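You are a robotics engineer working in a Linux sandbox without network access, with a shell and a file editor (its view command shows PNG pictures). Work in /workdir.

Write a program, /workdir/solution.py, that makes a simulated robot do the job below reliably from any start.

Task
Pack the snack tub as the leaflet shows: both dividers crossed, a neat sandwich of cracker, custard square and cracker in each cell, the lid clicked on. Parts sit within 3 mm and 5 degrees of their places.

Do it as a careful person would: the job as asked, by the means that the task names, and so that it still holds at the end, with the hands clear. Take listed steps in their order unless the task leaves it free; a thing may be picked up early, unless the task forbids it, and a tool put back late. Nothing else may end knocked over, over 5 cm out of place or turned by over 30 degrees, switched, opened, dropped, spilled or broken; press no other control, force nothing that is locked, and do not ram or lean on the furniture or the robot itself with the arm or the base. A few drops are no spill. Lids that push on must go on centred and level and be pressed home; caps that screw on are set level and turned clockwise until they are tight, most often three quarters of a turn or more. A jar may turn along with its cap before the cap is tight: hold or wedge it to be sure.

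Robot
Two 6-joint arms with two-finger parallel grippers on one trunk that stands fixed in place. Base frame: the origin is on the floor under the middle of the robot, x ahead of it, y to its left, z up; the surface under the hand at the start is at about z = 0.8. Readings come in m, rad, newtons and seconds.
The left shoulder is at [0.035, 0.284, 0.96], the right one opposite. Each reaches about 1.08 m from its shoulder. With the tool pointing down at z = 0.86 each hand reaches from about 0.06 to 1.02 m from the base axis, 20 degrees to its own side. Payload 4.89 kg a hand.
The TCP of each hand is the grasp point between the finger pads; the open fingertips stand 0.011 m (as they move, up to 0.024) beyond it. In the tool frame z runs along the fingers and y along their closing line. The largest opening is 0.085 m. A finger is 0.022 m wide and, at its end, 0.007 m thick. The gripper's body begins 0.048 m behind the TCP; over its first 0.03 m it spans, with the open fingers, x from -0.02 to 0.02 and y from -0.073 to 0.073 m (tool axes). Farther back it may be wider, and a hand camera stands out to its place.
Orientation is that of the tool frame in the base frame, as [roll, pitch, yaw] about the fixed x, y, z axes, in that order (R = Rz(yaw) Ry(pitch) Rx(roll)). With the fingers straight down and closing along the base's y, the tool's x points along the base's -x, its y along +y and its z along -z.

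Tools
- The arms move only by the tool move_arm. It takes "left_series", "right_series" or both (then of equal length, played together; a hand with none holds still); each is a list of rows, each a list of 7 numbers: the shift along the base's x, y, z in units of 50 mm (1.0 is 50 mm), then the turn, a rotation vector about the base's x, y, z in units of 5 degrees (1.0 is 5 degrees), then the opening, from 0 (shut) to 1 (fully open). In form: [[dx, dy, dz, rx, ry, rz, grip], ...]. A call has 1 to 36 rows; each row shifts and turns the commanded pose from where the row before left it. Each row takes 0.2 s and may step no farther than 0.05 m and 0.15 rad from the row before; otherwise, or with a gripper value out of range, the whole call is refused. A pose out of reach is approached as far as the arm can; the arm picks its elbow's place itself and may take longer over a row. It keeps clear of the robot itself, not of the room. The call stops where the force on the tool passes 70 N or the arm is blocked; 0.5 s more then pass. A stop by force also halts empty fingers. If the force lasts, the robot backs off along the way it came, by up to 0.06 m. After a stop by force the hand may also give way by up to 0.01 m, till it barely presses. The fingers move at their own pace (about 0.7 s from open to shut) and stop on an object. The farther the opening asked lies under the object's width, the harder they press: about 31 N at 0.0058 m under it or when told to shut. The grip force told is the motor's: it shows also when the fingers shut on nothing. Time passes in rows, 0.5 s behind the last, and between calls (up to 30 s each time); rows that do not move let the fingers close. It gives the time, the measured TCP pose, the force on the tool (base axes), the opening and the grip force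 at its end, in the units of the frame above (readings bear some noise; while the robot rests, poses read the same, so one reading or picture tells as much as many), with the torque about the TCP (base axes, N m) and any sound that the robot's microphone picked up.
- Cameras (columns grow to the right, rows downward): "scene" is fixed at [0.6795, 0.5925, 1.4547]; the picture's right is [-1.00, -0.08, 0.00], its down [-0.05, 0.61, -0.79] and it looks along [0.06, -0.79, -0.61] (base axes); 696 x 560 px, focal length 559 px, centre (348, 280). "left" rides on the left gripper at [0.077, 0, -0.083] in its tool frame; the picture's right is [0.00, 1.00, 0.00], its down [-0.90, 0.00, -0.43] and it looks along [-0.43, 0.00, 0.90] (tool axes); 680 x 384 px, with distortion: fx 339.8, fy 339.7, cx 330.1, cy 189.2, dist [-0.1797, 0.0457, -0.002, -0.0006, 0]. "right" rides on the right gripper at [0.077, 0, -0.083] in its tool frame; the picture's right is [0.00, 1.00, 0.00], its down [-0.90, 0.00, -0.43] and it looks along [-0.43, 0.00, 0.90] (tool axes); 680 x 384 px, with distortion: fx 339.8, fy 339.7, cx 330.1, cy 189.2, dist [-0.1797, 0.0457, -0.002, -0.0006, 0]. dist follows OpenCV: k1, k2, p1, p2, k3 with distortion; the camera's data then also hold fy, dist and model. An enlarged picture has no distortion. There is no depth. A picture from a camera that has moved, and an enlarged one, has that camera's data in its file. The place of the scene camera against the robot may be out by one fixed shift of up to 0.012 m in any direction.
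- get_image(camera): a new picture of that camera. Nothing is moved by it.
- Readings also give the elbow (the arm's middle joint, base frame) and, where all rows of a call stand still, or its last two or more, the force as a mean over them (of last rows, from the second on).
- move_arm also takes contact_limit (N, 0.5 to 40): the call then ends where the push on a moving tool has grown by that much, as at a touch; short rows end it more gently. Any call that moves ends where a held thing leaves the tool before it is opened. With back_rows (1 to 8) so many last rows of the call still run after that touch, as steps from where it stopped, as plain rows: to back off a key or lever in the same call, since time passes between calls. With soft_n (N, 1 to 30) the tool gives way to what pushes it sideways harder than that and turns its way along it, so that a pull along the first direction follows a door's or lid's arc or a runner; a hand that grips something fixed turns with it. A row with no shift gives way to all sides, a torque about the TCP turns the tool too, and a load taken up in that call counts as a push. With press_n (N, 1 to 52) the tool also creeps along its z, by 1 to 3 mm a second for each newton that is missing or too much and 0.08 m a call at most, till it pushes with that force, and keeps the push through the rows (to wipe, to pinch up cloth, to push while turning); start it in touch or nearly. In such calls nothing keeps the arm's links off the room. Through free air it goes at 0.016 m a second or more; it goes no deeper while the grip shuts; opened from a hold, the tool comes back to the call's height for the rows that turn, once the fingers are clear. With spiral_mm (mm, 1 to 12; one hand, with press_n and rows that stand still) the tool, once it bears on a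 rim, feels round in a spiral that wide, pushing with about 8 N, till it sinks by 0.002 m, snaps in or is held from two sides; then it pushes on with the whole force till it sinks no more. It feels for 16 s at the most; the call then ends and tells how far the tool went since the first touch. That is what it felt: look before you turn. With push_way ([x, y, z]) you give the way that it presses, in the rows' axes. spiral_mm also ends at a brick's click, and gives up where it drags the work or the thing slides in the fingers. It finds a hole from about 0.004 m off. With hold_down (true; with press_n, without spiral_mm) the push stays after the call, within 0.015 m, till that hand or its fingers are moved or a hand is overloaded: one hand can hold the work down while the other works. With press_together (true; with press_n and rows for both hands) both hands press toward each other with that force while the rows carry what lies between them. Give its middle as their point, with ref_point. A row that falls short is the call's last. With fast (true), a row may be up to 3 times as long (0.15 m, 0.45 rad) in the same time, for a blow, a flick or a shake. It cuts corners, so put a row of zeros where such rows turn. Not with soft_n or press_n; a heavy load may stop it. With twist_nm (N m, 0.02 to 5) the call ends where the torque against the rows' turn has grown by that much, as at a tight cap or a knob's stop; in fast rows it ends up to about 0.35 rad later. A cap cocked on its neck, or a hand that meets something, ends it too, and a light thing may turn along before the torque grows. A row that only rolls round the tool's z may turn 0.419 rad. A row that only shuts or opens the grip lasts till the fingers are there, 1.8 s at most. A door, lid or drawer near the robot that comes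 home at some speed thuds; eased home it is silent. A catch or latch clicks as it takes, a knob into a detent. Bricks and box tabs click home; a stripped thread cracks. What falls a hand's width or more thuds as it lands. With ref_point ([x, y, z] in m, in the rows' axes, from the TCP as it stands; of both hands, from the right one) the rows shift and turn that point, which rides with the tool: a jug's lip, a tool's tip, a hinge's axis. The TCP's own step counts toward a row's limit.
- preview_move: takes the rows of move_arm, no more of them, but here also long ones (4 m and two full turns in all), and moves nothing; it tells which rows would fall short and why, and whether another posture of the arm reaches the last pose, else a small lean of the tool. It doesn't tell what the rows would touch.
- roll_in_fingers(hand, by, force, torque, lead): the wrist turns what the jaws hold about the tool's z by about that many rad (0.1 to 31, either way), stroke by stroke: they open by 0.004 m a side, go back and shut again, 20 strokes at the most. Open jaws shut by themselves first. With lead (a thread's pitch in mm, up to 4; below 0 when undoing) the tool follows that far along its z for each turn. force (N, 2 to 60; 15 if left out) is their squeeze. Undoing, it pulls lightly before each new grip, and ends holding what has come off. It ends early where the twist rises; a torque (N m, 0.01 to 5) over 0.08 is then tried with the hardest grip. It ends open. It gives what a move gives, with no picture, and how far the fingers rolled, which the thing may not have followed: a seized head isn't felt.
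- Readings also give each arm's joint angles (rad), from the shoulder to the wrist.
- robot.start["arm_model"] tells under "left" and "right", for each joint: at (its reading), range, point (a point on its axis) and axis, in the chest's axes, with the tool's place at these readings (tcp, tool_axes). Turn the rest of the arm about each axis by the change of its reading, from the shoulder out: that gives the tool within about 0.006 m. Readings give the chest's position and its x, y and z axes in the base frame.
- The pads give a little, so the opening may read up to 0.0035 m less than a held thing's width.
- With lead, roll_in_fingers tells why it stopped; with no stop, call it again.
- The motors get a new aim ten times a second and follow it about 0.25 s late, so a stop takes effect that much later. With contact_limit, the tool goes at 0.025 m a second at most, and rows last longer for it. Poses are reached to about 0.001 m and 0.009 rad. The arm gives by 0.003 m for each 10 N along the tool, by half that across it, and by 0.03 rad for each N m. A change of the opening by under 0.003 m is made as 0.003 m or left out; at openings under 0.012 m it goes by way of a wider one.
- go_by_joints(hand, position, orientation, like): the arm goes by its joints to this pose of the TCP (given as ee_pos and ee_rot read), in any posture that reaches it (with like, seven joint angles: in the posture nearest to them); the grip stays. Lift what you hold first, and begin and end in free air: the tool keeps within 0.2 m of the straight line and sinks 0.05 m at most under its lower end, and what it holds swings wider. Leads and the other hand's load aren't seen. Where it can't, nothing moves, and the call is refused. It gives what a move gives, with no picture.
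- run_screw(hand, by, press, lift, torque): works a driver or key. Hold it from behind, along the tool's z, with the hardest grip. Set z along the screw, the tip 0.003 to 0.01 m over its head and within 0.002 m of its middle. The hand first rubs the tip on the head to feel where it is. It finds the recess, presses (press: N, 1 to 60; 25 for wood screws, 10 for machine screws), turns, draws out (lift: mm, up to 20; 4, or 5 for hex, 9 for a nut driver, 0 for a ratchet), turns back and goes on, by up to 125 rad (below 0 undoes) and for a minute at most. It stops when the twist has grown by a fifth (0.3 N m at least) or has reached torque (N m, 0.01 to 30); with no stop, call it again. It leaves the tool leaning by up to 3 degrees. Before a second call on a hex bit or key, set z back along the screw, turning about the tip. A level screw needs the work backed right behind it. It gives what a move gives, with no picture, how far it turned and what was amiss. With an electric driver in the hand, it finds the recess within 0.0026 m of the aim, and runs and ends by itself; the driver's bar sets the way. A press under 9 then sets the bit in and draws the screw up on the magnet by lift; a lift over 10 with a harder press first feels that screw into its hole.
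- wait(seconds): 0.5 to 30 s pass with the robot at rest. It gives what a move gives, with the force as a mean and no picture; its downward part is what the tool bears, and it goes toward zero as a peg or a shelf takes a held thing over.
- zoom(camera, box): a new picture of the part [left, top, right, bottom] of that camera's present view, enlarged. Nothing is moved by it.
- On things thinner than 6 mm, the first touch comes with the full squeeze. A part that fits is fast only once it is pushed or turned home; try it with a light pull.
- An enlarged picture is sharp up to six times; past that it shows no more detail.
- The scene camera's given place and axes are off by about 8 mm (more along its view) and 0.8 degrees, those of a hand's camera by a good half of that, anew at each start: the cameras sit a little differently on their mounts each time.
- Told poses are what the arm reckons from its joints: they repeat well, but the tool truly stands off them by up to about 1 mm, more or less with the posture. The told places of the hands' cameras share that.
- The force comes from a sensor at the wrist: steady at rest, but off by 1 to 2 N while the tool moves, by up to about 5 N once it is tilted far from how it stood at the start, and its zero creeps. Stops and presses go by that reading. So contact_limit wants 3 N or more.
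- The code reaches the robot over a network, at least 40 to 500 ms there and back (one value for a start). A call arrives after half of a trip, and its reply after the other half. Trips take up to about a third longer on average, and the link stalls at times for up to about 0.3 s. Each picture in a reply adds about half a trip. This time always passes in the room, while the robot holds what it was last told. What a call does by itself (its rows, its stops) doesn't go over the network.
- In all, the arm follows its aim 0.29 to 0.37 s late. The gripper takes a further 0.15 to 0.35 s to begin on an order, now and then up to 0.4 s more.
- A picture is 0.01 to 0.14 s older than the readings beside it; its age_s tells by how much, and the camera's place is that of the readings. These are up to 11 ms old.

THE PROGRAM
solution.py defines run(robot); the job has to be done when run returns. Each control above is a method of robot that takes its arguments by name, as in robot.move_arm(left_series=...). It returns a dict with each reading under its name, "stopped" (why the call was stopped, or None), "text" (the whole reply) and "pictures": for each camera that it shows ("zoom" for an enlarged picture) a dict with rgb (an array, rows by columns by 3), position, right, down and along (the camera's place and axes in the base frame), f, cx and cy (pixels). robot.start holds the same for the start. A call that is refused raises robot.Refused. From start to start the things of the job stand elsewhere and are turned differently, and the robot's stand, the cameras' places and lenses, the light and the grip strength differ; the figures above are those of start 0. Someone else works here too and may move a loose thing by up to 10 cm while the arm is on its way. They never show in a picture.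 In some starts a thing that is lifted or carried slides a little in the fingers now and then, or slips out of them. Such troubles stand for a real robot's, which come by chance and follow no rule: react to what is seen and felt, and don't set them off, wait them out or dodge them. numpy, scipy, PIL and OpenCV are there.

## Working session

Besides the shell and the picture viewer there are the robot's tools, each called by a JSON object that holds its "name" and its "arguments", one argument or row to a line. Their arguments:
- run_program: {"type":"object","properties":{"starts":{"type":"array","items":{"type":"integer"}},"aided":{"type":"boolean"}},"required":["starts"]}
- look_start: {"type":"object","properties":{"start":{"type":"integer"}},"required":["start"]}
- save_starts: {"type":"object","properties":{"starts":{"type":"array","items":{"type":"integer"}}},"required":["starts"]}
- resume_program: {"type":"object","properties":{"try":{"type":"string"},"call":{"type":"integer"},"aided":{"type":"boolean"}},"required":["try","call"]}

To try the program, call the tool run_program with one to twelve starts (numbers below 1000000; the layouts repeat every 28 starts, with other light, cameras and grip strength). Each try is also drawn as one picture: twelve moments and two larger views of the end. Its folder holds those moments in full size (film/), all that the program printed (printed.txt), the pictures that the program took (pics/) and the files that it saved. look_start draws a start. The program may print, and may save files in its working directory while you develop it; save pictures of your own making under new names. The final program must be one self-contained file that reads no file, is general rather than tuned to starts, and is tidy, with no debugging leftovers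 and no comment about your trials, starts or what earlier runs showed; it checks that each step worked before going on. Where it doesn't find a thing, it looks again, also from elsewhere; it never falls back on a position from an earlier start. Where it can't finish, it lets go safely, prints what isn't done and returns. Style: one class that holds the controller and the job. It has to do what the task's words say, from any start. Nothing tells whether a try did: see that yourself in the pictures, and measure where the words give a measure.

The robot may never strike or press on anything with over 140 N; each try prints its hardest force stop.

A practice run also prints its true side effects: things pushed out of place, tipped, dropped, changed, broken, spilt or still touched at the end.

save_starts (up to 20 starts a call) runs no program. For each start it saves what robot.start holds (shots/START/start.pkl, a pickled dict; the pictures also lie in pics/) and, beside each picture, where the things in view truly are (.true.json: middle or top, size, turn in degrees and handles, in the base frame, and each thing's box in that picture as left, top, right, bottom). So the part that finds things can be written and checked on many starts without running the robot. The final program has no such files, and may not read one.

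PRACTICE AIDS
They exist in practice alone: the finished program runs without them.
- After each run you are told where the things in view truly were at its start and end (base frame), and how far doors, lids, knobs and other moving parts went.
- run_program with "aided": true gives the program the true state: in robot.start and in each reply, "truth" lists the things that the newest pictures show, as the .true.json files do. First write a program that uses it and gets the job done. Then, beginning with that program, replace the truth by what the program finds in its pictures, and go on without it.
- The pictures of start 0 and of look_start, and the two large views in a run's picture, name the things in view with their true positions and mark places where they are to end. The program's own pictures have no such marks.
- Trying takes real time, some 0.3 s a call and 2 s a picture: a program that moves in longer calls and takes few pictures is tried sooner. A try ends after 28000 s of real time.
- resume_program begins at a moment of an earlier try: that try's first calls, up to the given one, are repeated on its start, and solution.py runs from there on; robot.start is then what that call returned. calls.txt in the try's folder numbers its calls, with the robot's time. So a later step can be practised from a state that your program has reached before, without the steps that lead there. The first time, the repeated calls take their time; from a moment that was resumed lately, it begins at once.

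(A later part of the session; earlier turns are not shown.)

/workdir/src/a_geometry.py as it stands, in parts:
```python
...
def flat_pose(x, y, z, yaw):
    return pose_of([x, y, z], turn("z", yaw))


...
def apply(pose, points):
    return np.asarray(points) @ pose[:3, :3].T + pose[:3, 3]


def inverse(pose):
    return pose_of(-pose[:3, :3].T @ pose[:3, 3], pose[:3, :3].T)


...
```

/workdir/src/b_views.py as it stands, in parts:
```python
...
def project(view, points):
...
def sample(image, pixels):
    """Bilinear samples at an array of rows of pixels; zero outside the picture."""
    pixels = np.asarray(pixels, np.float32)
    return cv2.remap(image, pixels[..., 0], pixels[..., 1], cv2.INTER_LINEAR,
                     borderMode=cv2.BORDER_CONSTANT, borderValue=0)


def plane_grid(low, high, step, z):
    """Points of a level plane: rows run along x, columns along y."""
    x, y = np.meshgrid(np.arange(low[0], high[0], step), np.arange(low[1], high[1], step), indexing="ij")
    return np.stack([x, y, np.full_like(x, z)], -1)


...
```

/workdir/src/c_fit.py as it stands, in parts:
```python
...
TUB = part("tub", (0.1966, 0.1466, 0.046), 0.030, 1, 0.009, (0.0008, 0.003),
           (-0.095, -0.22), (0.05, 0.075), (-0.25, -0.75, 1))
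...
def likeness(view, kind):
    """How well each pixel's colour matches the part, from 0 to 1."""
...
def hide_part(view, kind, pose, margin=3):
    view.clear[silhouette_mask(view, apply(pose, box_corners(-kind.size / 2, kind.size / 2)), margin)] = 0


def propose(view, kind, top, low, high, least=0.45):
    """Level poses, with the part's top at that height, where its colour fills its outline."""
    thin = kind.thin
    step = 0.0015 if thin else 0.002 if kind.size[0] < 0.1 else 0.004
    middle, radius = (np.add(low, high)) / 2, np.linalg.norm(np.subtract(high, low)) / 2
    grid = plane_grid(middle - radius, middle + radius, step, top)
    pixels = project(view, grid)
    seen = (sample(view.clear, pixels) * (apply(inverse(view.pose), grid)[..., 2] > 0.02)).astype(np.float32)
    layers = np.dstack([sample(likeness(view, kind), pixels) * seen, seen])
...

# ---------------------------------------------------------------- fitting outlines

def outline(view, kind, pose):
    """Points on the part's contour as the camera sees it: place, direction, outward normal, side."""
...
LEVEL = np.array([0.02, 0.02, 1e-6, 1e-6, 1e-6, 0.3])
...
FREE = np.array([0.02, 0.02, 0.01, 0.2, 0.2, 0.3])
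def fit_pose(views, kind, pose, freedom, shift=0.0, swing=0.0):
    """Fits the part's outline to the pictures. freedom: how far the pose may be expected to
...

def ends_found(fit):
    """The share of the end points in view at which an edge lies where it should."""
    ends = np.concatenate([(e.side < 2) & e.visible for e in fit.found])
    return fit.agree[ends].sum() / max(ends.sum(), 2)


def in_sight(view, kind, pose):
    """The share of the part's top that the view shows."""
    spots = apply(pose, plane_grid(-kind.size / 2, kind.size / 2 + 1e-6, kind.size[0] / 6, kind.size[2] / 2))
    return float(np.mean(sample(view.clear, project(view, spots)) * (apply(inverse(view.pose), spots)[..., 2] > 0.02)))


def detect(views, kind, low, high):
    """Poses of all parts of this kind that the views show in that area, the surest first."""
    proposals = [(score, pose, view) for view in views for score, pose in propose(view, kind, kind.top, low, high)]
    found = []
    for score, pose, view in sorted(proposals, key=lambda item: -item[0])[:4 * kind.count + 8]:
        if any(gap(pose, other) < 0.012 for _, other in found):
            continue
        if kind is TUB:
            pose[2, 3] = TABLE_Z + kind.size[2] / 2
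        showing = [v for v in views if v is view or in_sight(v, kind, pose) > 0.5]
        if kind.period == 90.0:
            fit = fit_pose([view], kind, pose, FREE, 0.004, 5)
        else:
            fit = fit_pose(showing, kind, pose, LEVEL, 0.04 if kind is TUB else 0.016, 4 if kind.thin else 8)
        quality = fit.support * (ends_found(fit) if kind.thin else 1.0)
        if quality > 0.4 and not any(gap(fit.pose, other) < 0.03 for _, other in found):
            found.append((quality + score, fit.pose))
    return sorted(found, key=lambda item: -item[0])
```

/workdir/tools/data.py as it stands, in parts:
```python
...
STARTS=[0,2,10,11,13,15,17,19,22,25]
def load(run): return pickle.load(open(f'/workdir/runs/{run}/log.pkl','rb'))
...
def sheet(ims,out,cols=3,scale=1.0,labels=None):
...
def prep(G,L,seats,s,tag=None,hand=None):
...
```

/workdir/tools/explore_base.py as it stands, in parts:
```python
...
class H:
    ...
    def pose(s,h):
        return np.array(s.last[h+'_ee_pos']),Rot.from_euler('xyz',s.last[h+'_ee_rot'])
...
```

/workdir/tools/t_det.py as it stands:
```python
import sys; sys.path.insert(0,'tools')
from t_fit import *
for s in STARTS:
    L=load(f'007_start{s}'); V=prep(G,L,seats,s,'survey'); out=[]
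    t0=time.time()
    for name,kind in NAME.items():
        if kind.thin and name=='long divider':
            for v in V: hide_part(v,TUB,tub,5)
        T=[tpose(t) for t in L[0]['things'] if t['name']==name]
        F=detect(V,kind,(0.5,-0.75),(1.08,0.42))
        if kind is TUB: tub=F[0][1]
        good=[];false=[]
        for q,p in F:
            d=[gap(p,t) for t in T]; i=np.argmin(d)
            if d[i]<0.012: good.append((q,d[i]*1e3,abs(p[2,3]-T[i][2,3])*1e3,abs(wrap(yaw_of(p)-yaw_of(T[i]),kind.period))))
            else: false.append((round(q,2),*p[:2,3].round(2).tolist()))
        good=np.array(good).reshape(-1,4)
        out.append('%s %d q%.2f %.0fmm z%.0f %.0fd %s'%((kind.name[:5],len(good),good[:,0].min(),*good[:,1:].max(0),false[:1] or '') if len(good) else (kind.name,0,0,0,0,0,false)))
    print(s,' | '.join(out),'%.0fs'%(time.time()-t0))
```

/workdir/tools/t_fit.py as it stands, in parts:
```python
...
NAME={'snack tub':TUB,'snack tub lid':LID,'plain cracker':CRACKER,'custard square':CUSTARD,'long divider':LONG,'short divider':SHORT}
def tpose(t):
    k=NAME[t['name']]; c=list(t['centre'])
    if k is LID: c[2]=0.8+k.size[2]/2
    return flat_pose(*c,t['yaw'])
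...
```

```bash
cd /workdir && cat > tools/t_mos.py <<'EOF'
import sys; sys.path.insert(0,'tools')
from t_fit import *
ims=[]
for s in STARTS:
    L=load(f'007_start{s}'); V=prep(G,L,seats,s,'survey','right')
    c=np.array([t for t in L[0]['things'] if t['name']=='long divider'][0]['centre'][:2])-[0.03,0]
    grid=plane_grid(c-0.13,c+0.13,0.001,0.838); A=0;W=1e-9
    for v in V:
        px=project(v,grid); w=sample(v.clear,px)/np.linalg.norm(grid-v.pose[:3,3],axis=2)**4
        A=A+sample(v.rgb,px)*w[...,None]; W=W+w
    ims.append(A/W[...,None])
sheet(ims,'a.png',5,1.0,STARTS)
EOF
python3 tools/t_mos.py
```

```text
(no output)
```

View /workdir/view/a.png

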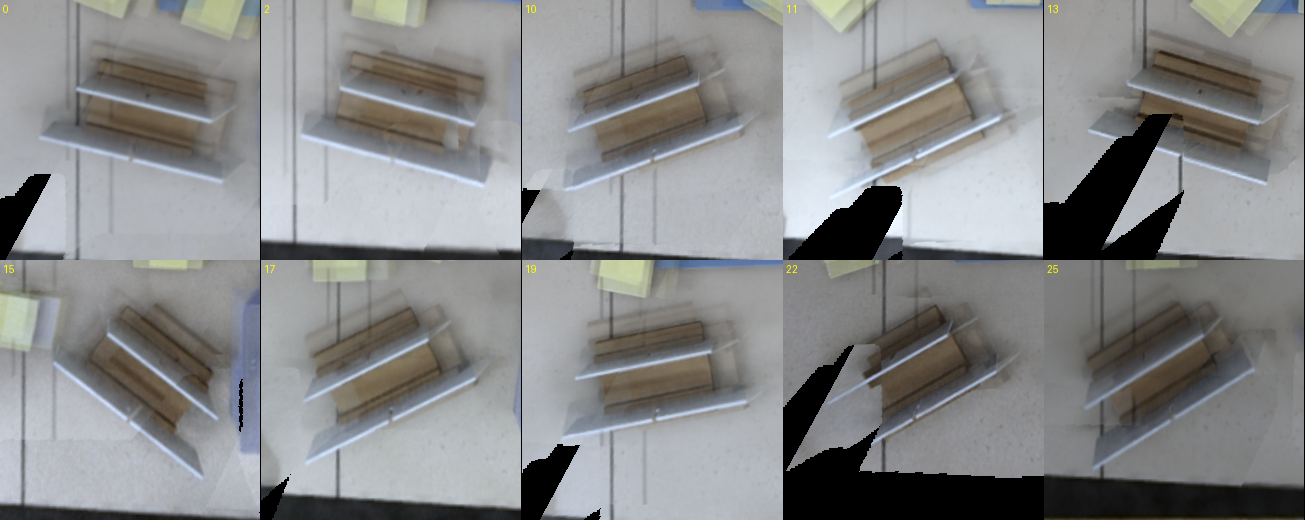

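```bash
cd /workdir && python3 - <<'EOF'
s=open('src/c_fit.py').read()
a=s.index('def propose('); b=s.index('# ---------------------------------------------------------------- fitting outlines')
s=s[:a]+'''def mosaic(views, images, grid):
    """The images laid onto a plane, near views weighing most, and where any of them shows it."""
    total, weights = 0.0, 0.0
    for view, image in zip(views, images):
        pixels, local = project(view, grid), apply(inverse(view.pose), grid)
        weight = sample(view.clear, pixels) * (local[..., 2] > 0.02) / (local ** 2).sum(2) ** 3
        total, weights = total + sample(image, pixels) * weight, weights + weight
    return (total / (weights + 1e-9)).astype(np.float32), (weights > 0).astype(np.float32)


def propose(views, kind, top, low, high, least=0.4):
    """Level poses, with the part's top at that height, where its colour fills its outline."""
    step = 0.0015 if kind.thin else 0.002 if kind.size[0] < 0.1 else 0.004
    middle, radius = np.add(low, high) / 2, np.linalg.norm(np.subtract(high, low)) / 2 + kind.size[0] / 2
    grid = plane_grid(middle - radius, middle + radius, step, top)
    alike, seen = mosaic(views, [likeness(view, kind) for view in views], grid)
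    bright, _ = mosaic(views, [view.rgb @ kind.cue / view.light for view in views], grid)
    layers = np.dstack([alike, seen, bright])
    size, hub = len(grid), (len(grid) - 1) / 2
    length, width = (2 * np.round((kind.size[:2] / step - 1) / 2) + 1).astype(int)
    best, best_yaw = np.zeros(seen.shape, np.float32), np.zeros(seen.shape)

    def total(image, rows, columns):
        return cv2.boxFilter(image, -1, (int(columns), int(rows)), normalize=False, borderType=cv2.BORDER_CONSTANT)

    def share(sums):
        return sums[..., 0] / (sums[..., 1] + 0.5)

    for yaw in np.arange(0.0, kind.period, 1.0 if kind.thin else 5.0):
        warp = cv2.getRotationMatrix2D((hub, hub), -yaw, 1.0)
        turned = cv2.warpAffine(layers, warp, (size, size))
        if kind.thin:
            # The top edge is a bright white ridge that goes on at neither end.
            line = cv2.blur(turned[..., 2], (1, 5))
            ridge = np.clip((line - np.maximum(np.roll(line, 3, 1), np.roll(line, -3, 1))) / 0.05, 0, 1)
            pair = np.dstack([ridge * cv2.dilate(turned[..., 0], np.ones((3, 3))), turned[..., 1]])
            body, stub = total(pair, length, 1), share(total(pair, 11, 1))
            reach = length // 2 + 8
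            score = share(body) - 0.5 * np.maximum(np.roll(stub, reach, 0), np.roll(stub, -reach, 0))
            cover = body[..., 1] / length
        else:
            body = total(turned, length, width)
            ring = total(turned, length + 8, width + 8) - body
            score = share(body) - share(ring)
            cover = np.minimum(body[..., 1] / (length * width), ring[..., 1] / (8 * (length + width + 8)))
        score = score * np.clip((cover - 0.4) / 0.35, 0, 1) * (0.7 + 0.3 * cover)
        score = cv2.warpAffine(score.astype(np.float32), warp, (size, size), flags=cv2.WARP_INVERSE_MAP)
        best_yaw[score > best] = yaw
        best = np.maximum(best, score)
    best *= ((grid[..., :2] >= low) & (grid[..., :2] <= high)).all(2)
    found = []
    while best.max() > least and len(found) < kind.count + 3:
        i, j = np.unravel_index(best.argmax(), best.shape)
        pose = flat_pose(*grid[i, j, :2], max(top - kind.size[2] / 2, TABLE_Z + kind.size[2] / 2), best_yaw[i, j])
        found.append((float(best[i, j]), pose))
        best[(abs(apply(inverse(pose), grid)[..., :2]) < np.maximum(0.8 * kind.size[:2], 0.02)).all(2)] = 0
    return found


'''+s[b:]
a=s.index('def detect(')
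s=s[:a]+'''def detect(views, kind, low, high):
    """Poses of the parts of this kind that the views show in that area, the surest first."""
    found = []
    for score, pose in propose(views, kind, kind.top, low, high):
        showing = [view for view in views if in_sight(view, kind, pose) > 0.4] or views
        if kind.period == 90.0:
            fit = fit_pose(showing, kind, pose, FREE, 0.004, 5)
        else:
            fit = fit_pose(showing, kind, pose, LEVEL, 0.04 if kind is TUB else 0.012, 2 if kind.thin else 8)
        if fit.support > 0.4 and not any(gap(fit.pose, other) < 0.03 for _, other in found):
            found.append((fit.support + score, fit.pose))
    return sorted(found, key=lambda item: -item[0])
'''
a=s.index('def ends_found'); b=s.index('def in_sight')
s=s[:a]+s[b:]
open('src/c_fit.py','w').write(s)
EOF
python3 tools/t_det.py | sed 's/np.float64//g'
```

```text
0 tub 1 q1.56 1mm z0 0d  | lid 1 q1.54 1mm z0 0d  | crack 8 q1.32 2mm z3 1d  | custa 4 q1.63 1mm z2 1d  | long  1 q1.53 1mm z0 0d [((1.32), 0.84, -0.4)] | short 1 q1.67 1mm z0 0d [((1.57), 0.88, -0.46)] 12s
2 tub 1 q1.60 1mm z0 0d  | lid 1 q1.62 2mm z0 0d  | crack 8 q1.52 1mm z2 1d  | custa 4 q1.61 2mm z1 1d  | long  1 q1.47 1mm z0 0d [((1.18), 0.91, -0.26)] | short 1 q1.48 0mm z0 0d [((1.3), 0.95, -0.33)] 12s
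10 tub 1 q1.47 1mm z0 0d  | lid 1 q1.59 1mm z0 0d  | crack 8 q1.38 2mm z2 1d  | custa 4 q1.56 1mm z3 1d  | long  1 q1.66 1mm z0 0d [((1.29), 0.85, -0.43)] | short 1 q1.65 1mm z0 0d [((1.59), 0.91, -0.44)] 12s
11 tub 1 q1.39 1mm z0 0d  | lid 1 q1.40 1mm z0 1d  | crack 8 q1.34 2mm z2 1d [((1.06), 1.04, -0.38)] | custa 4 q1.51 3mm z2 1d  | long  1 q1.85 2mm z0 1d [((1.28), 1.0, -0.02)] | short 1 q1.62 1mm z0 1d [((1.91), 0.87, -0.52)] 12s
13 tub 1 q1.30 3mm z0 0d  | lid 1 q1.61 2mm z0 0d  | crack 8 q1.48 1mm z4 1d  | custa 4 q1.64 1mm z6 1d  | long  1 q1.83 4mm z0 0d [((1.17), 0.89, -0.46)] | short 1 q1.58 3mm z0 1d [((1.64), 0.95, -0.48)] 12s
15 tub 1 q1.57 2mm z0 0d  | lid 1 q1.64 1mm z0 0d  | crack 8 q1.43 2mm z2 1d  | custa 4 q1.43 2mm z0 1d  | long  1 q1.53 3mm z0 0d [((1.61), 0.92, -0.29)] | short 1 q1.79 3mm z0 0d [((1.39), 0.95, -0.35)] 12s
17 tub 1 q1.51 1mm z0 0d  | lid 1 q1.62 2mm z0 1d  | crack 8 q1.37 2mm z1 1d  | custa 4 q1.64 1mm z1 2d  | long  1 q1.82 2mm z0 1d [((1.53), 0.91, -0.43)] | short 1 q1.96 1mm z0 1d [((1.69), 0.97, -0.42)] 12s
19 tub 1 q1.45 1mm z0 0d  | lid 1 q1.62 1mm z0 0d  | crack 8 q1.52 1mm z2 1d  | custa 4 q1.60 1mm z2 1d  | long  1 q1.63 1mm z0 1d [((1.17), 0.84, -0.48)] | short 1 q1.52 2mm z0 0d [((1.62), 0.88, -0.42)] 12s
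22 tub 1 q1.52 1mm z0 0d  | lid 1 q1.75 1mm z0 1d  | crack 8 q1.41 2mm z1 2d  | custa 4 q1.53 2mm z1 0d  | long  1 q1.87 2mm z0 0d [((1.85), 0.92, -0.51)] | short 1 q1.96 2mm z0 0d [((1.97), 0.94, -0.44)] 12s
25 tub 1 q1.41 1mm z0 1d  | lid 1 q1.56 1mm z0 0d  | crack 8 q1.38 2mm z3 1d  | custa 4 q1.63 2mm z1 0d  | long  1 q1.86 1mm z0 0d [((1.29), 0.94, -0.37)] | short 1 q1.62 1mm z0 0d [((1.69), 1.0, -0.36)] 12s
```

```bash
cd /workdir && python3 - <<'EOF'
s=open('src/c_fit.py').read()
a=s.index("            # The top edge is a bright"); b=s.index("            cover = body[..., 1] / length")
s=s[:a]+'''            # The top edge is a bright ridge whose white stops at both ends.
            line = cv2.blur(turned[..., 2], (1, 5))
            ridge = np.clip((line - np.maximum(np.roll(line, 3, 1), np.roll(line, -3, 1))) / 0.05, 0, 1)
            body = total(np.dstack([ridge * turned[..., 0], turned[..., 1]]), length, 1)
            stub, end = share(total(turned, 7, 1)), length // 2
            stops = [np.roll(stub, way * (end - 5), 0) - np.roll(stub, way * (end + 6), 0) for way in (1, -1)]
            score = share(body) * (0.75 + 0.75 * np.minimum(*stops))
'''+s[b:]
open('src/c_fit.py','w').write(s)
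EOF
cat > tools/t_det2.py <<'EOF'
import sys; sys.path.insert(0,'tools')
from t_fit import *
for s in STARTS:
    L=load(f'007_start{s}'); A=prep(G,L,seats,s,None,'right'); out=[]
    tub=tpose([t for t in L[0]['things'] if t['name']=='snack tub'][0])
    for v in A: hide_part(v,TUB,tub,5)
    D=[v for v in A if v.tag=='div']
    for V in ([v for v in A if v.tag=='survey'],D,D[:1],D[1:]):
      for name in ('long divider','short divider'):
        kind=NAME[name]; T=[tpose(t) for t in L[0]['things'] if t['name']==name][0]
        F=detect(V,kind,T[:2,3]-0.13,T[:2,3]+0.13)
        good=[(q,p) for q,p in F if gap(p,T)<0.012]; false=[q for q,p in F if gap(p,T)>=0.012]
        out.append('%.2f/%.2f'%(good[0][0] if good else 0,max(false+[0]))+(' %.1f'%(gap(good[0][1],T)*1e3) if good else ''))
      out.append('|')
    print(s,*out)
EOF
python3 tools/t_det2.py
```

```text
0 1.87/1.12 1.4 2.03/1.28 0.7 | 2.18/1.35 0.3 1.96/1.61 0.9 | 2.24/1.60 0.3 2.35/1.75 1.3 | 2.23/1.37 1.4 2.21/1.75 0.8 |
2 1.75/1.02 3.6 1.85/1.19 0.2 | 2.16/1.47 1.0 2.36/1.68 0.3 | 2.22/1.62 1.2 2.36/1.72 0.2 | 1.93/1.43 0.8 2.35/1.48 0.4 |
10 1.94/1.07 3.4 2.02/1.40 1.1 | 1.99/1.22 1.0 2.20/1.54 0.2 | 2.28/1.41 0.9 2.32/1.79 0.4 | 2.05/1.22 1.4 2.17/1.95 1.2 |
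11 2.14/1.05 2.3 1.89/1.57 1.3 | 2.06/1.26 1.2 2.05/1.57 0.7 | 2.31/1.45 1.2 2.30/1.72 1.0 | 1.60/1.21 7.5 2.27/2.22 0.5 |
13 1.97/0.00 4.2 1.68/1.46 3.3 | 1.89/0.92 3.5 1.85/1.37 1.8 | 2.23/1.39 3.5 2.21/1.69 1.1 | 1.77/1.22 3.6 2.19/1.96 1.8 |
15 1.90/1.35 2.5 2.20/1.25 2.5 | 2.32/1.52 1.1 2.37/1.72 1.6 | 2.35/1.47 1.2 2.26/1.73 1.8 | 2.10/1.48 0.8 2.37/2.00 1.5 |
17 2.20/1.37 1.6 2.31/1.45 1.0 | 2.31/1.31 1.2 2.19/1.72 0.7 | 2.30/1.38 1.3 2.33/1.72 1.7 | 2.16/1.27 0.8 2.35/2.25 0.6 |
19 1.96/0.97 0.9 1.89/1.35 1.8 | 2.23/1.22 0.8 2.25/1.76 0.3 | 2.27/1.40 1.4 2.20/1.79 0.6 | 2.00/1.23 0.8 2.30/1.98 0.1 |
22 1.63/1.61 2.0 2.32/2.27 2.3 | 1.87/1.04 1.3 1.99/1.33 0.8 | 2.22/1.53 1.3 2.31/1.67 0.7 | 1.56/1.25 3.2 2.26/2.28 1.1 |
25 2.03/1.10 2.6 1.89/1.57 0.7 | 2.02/1.06 1.3 1.78/1.65 0.6 | 2.24/1.43 1.3 2.29/1.69 1.4 | 1.93/1.27 0.8 2.32/1.87 0.4 |
```

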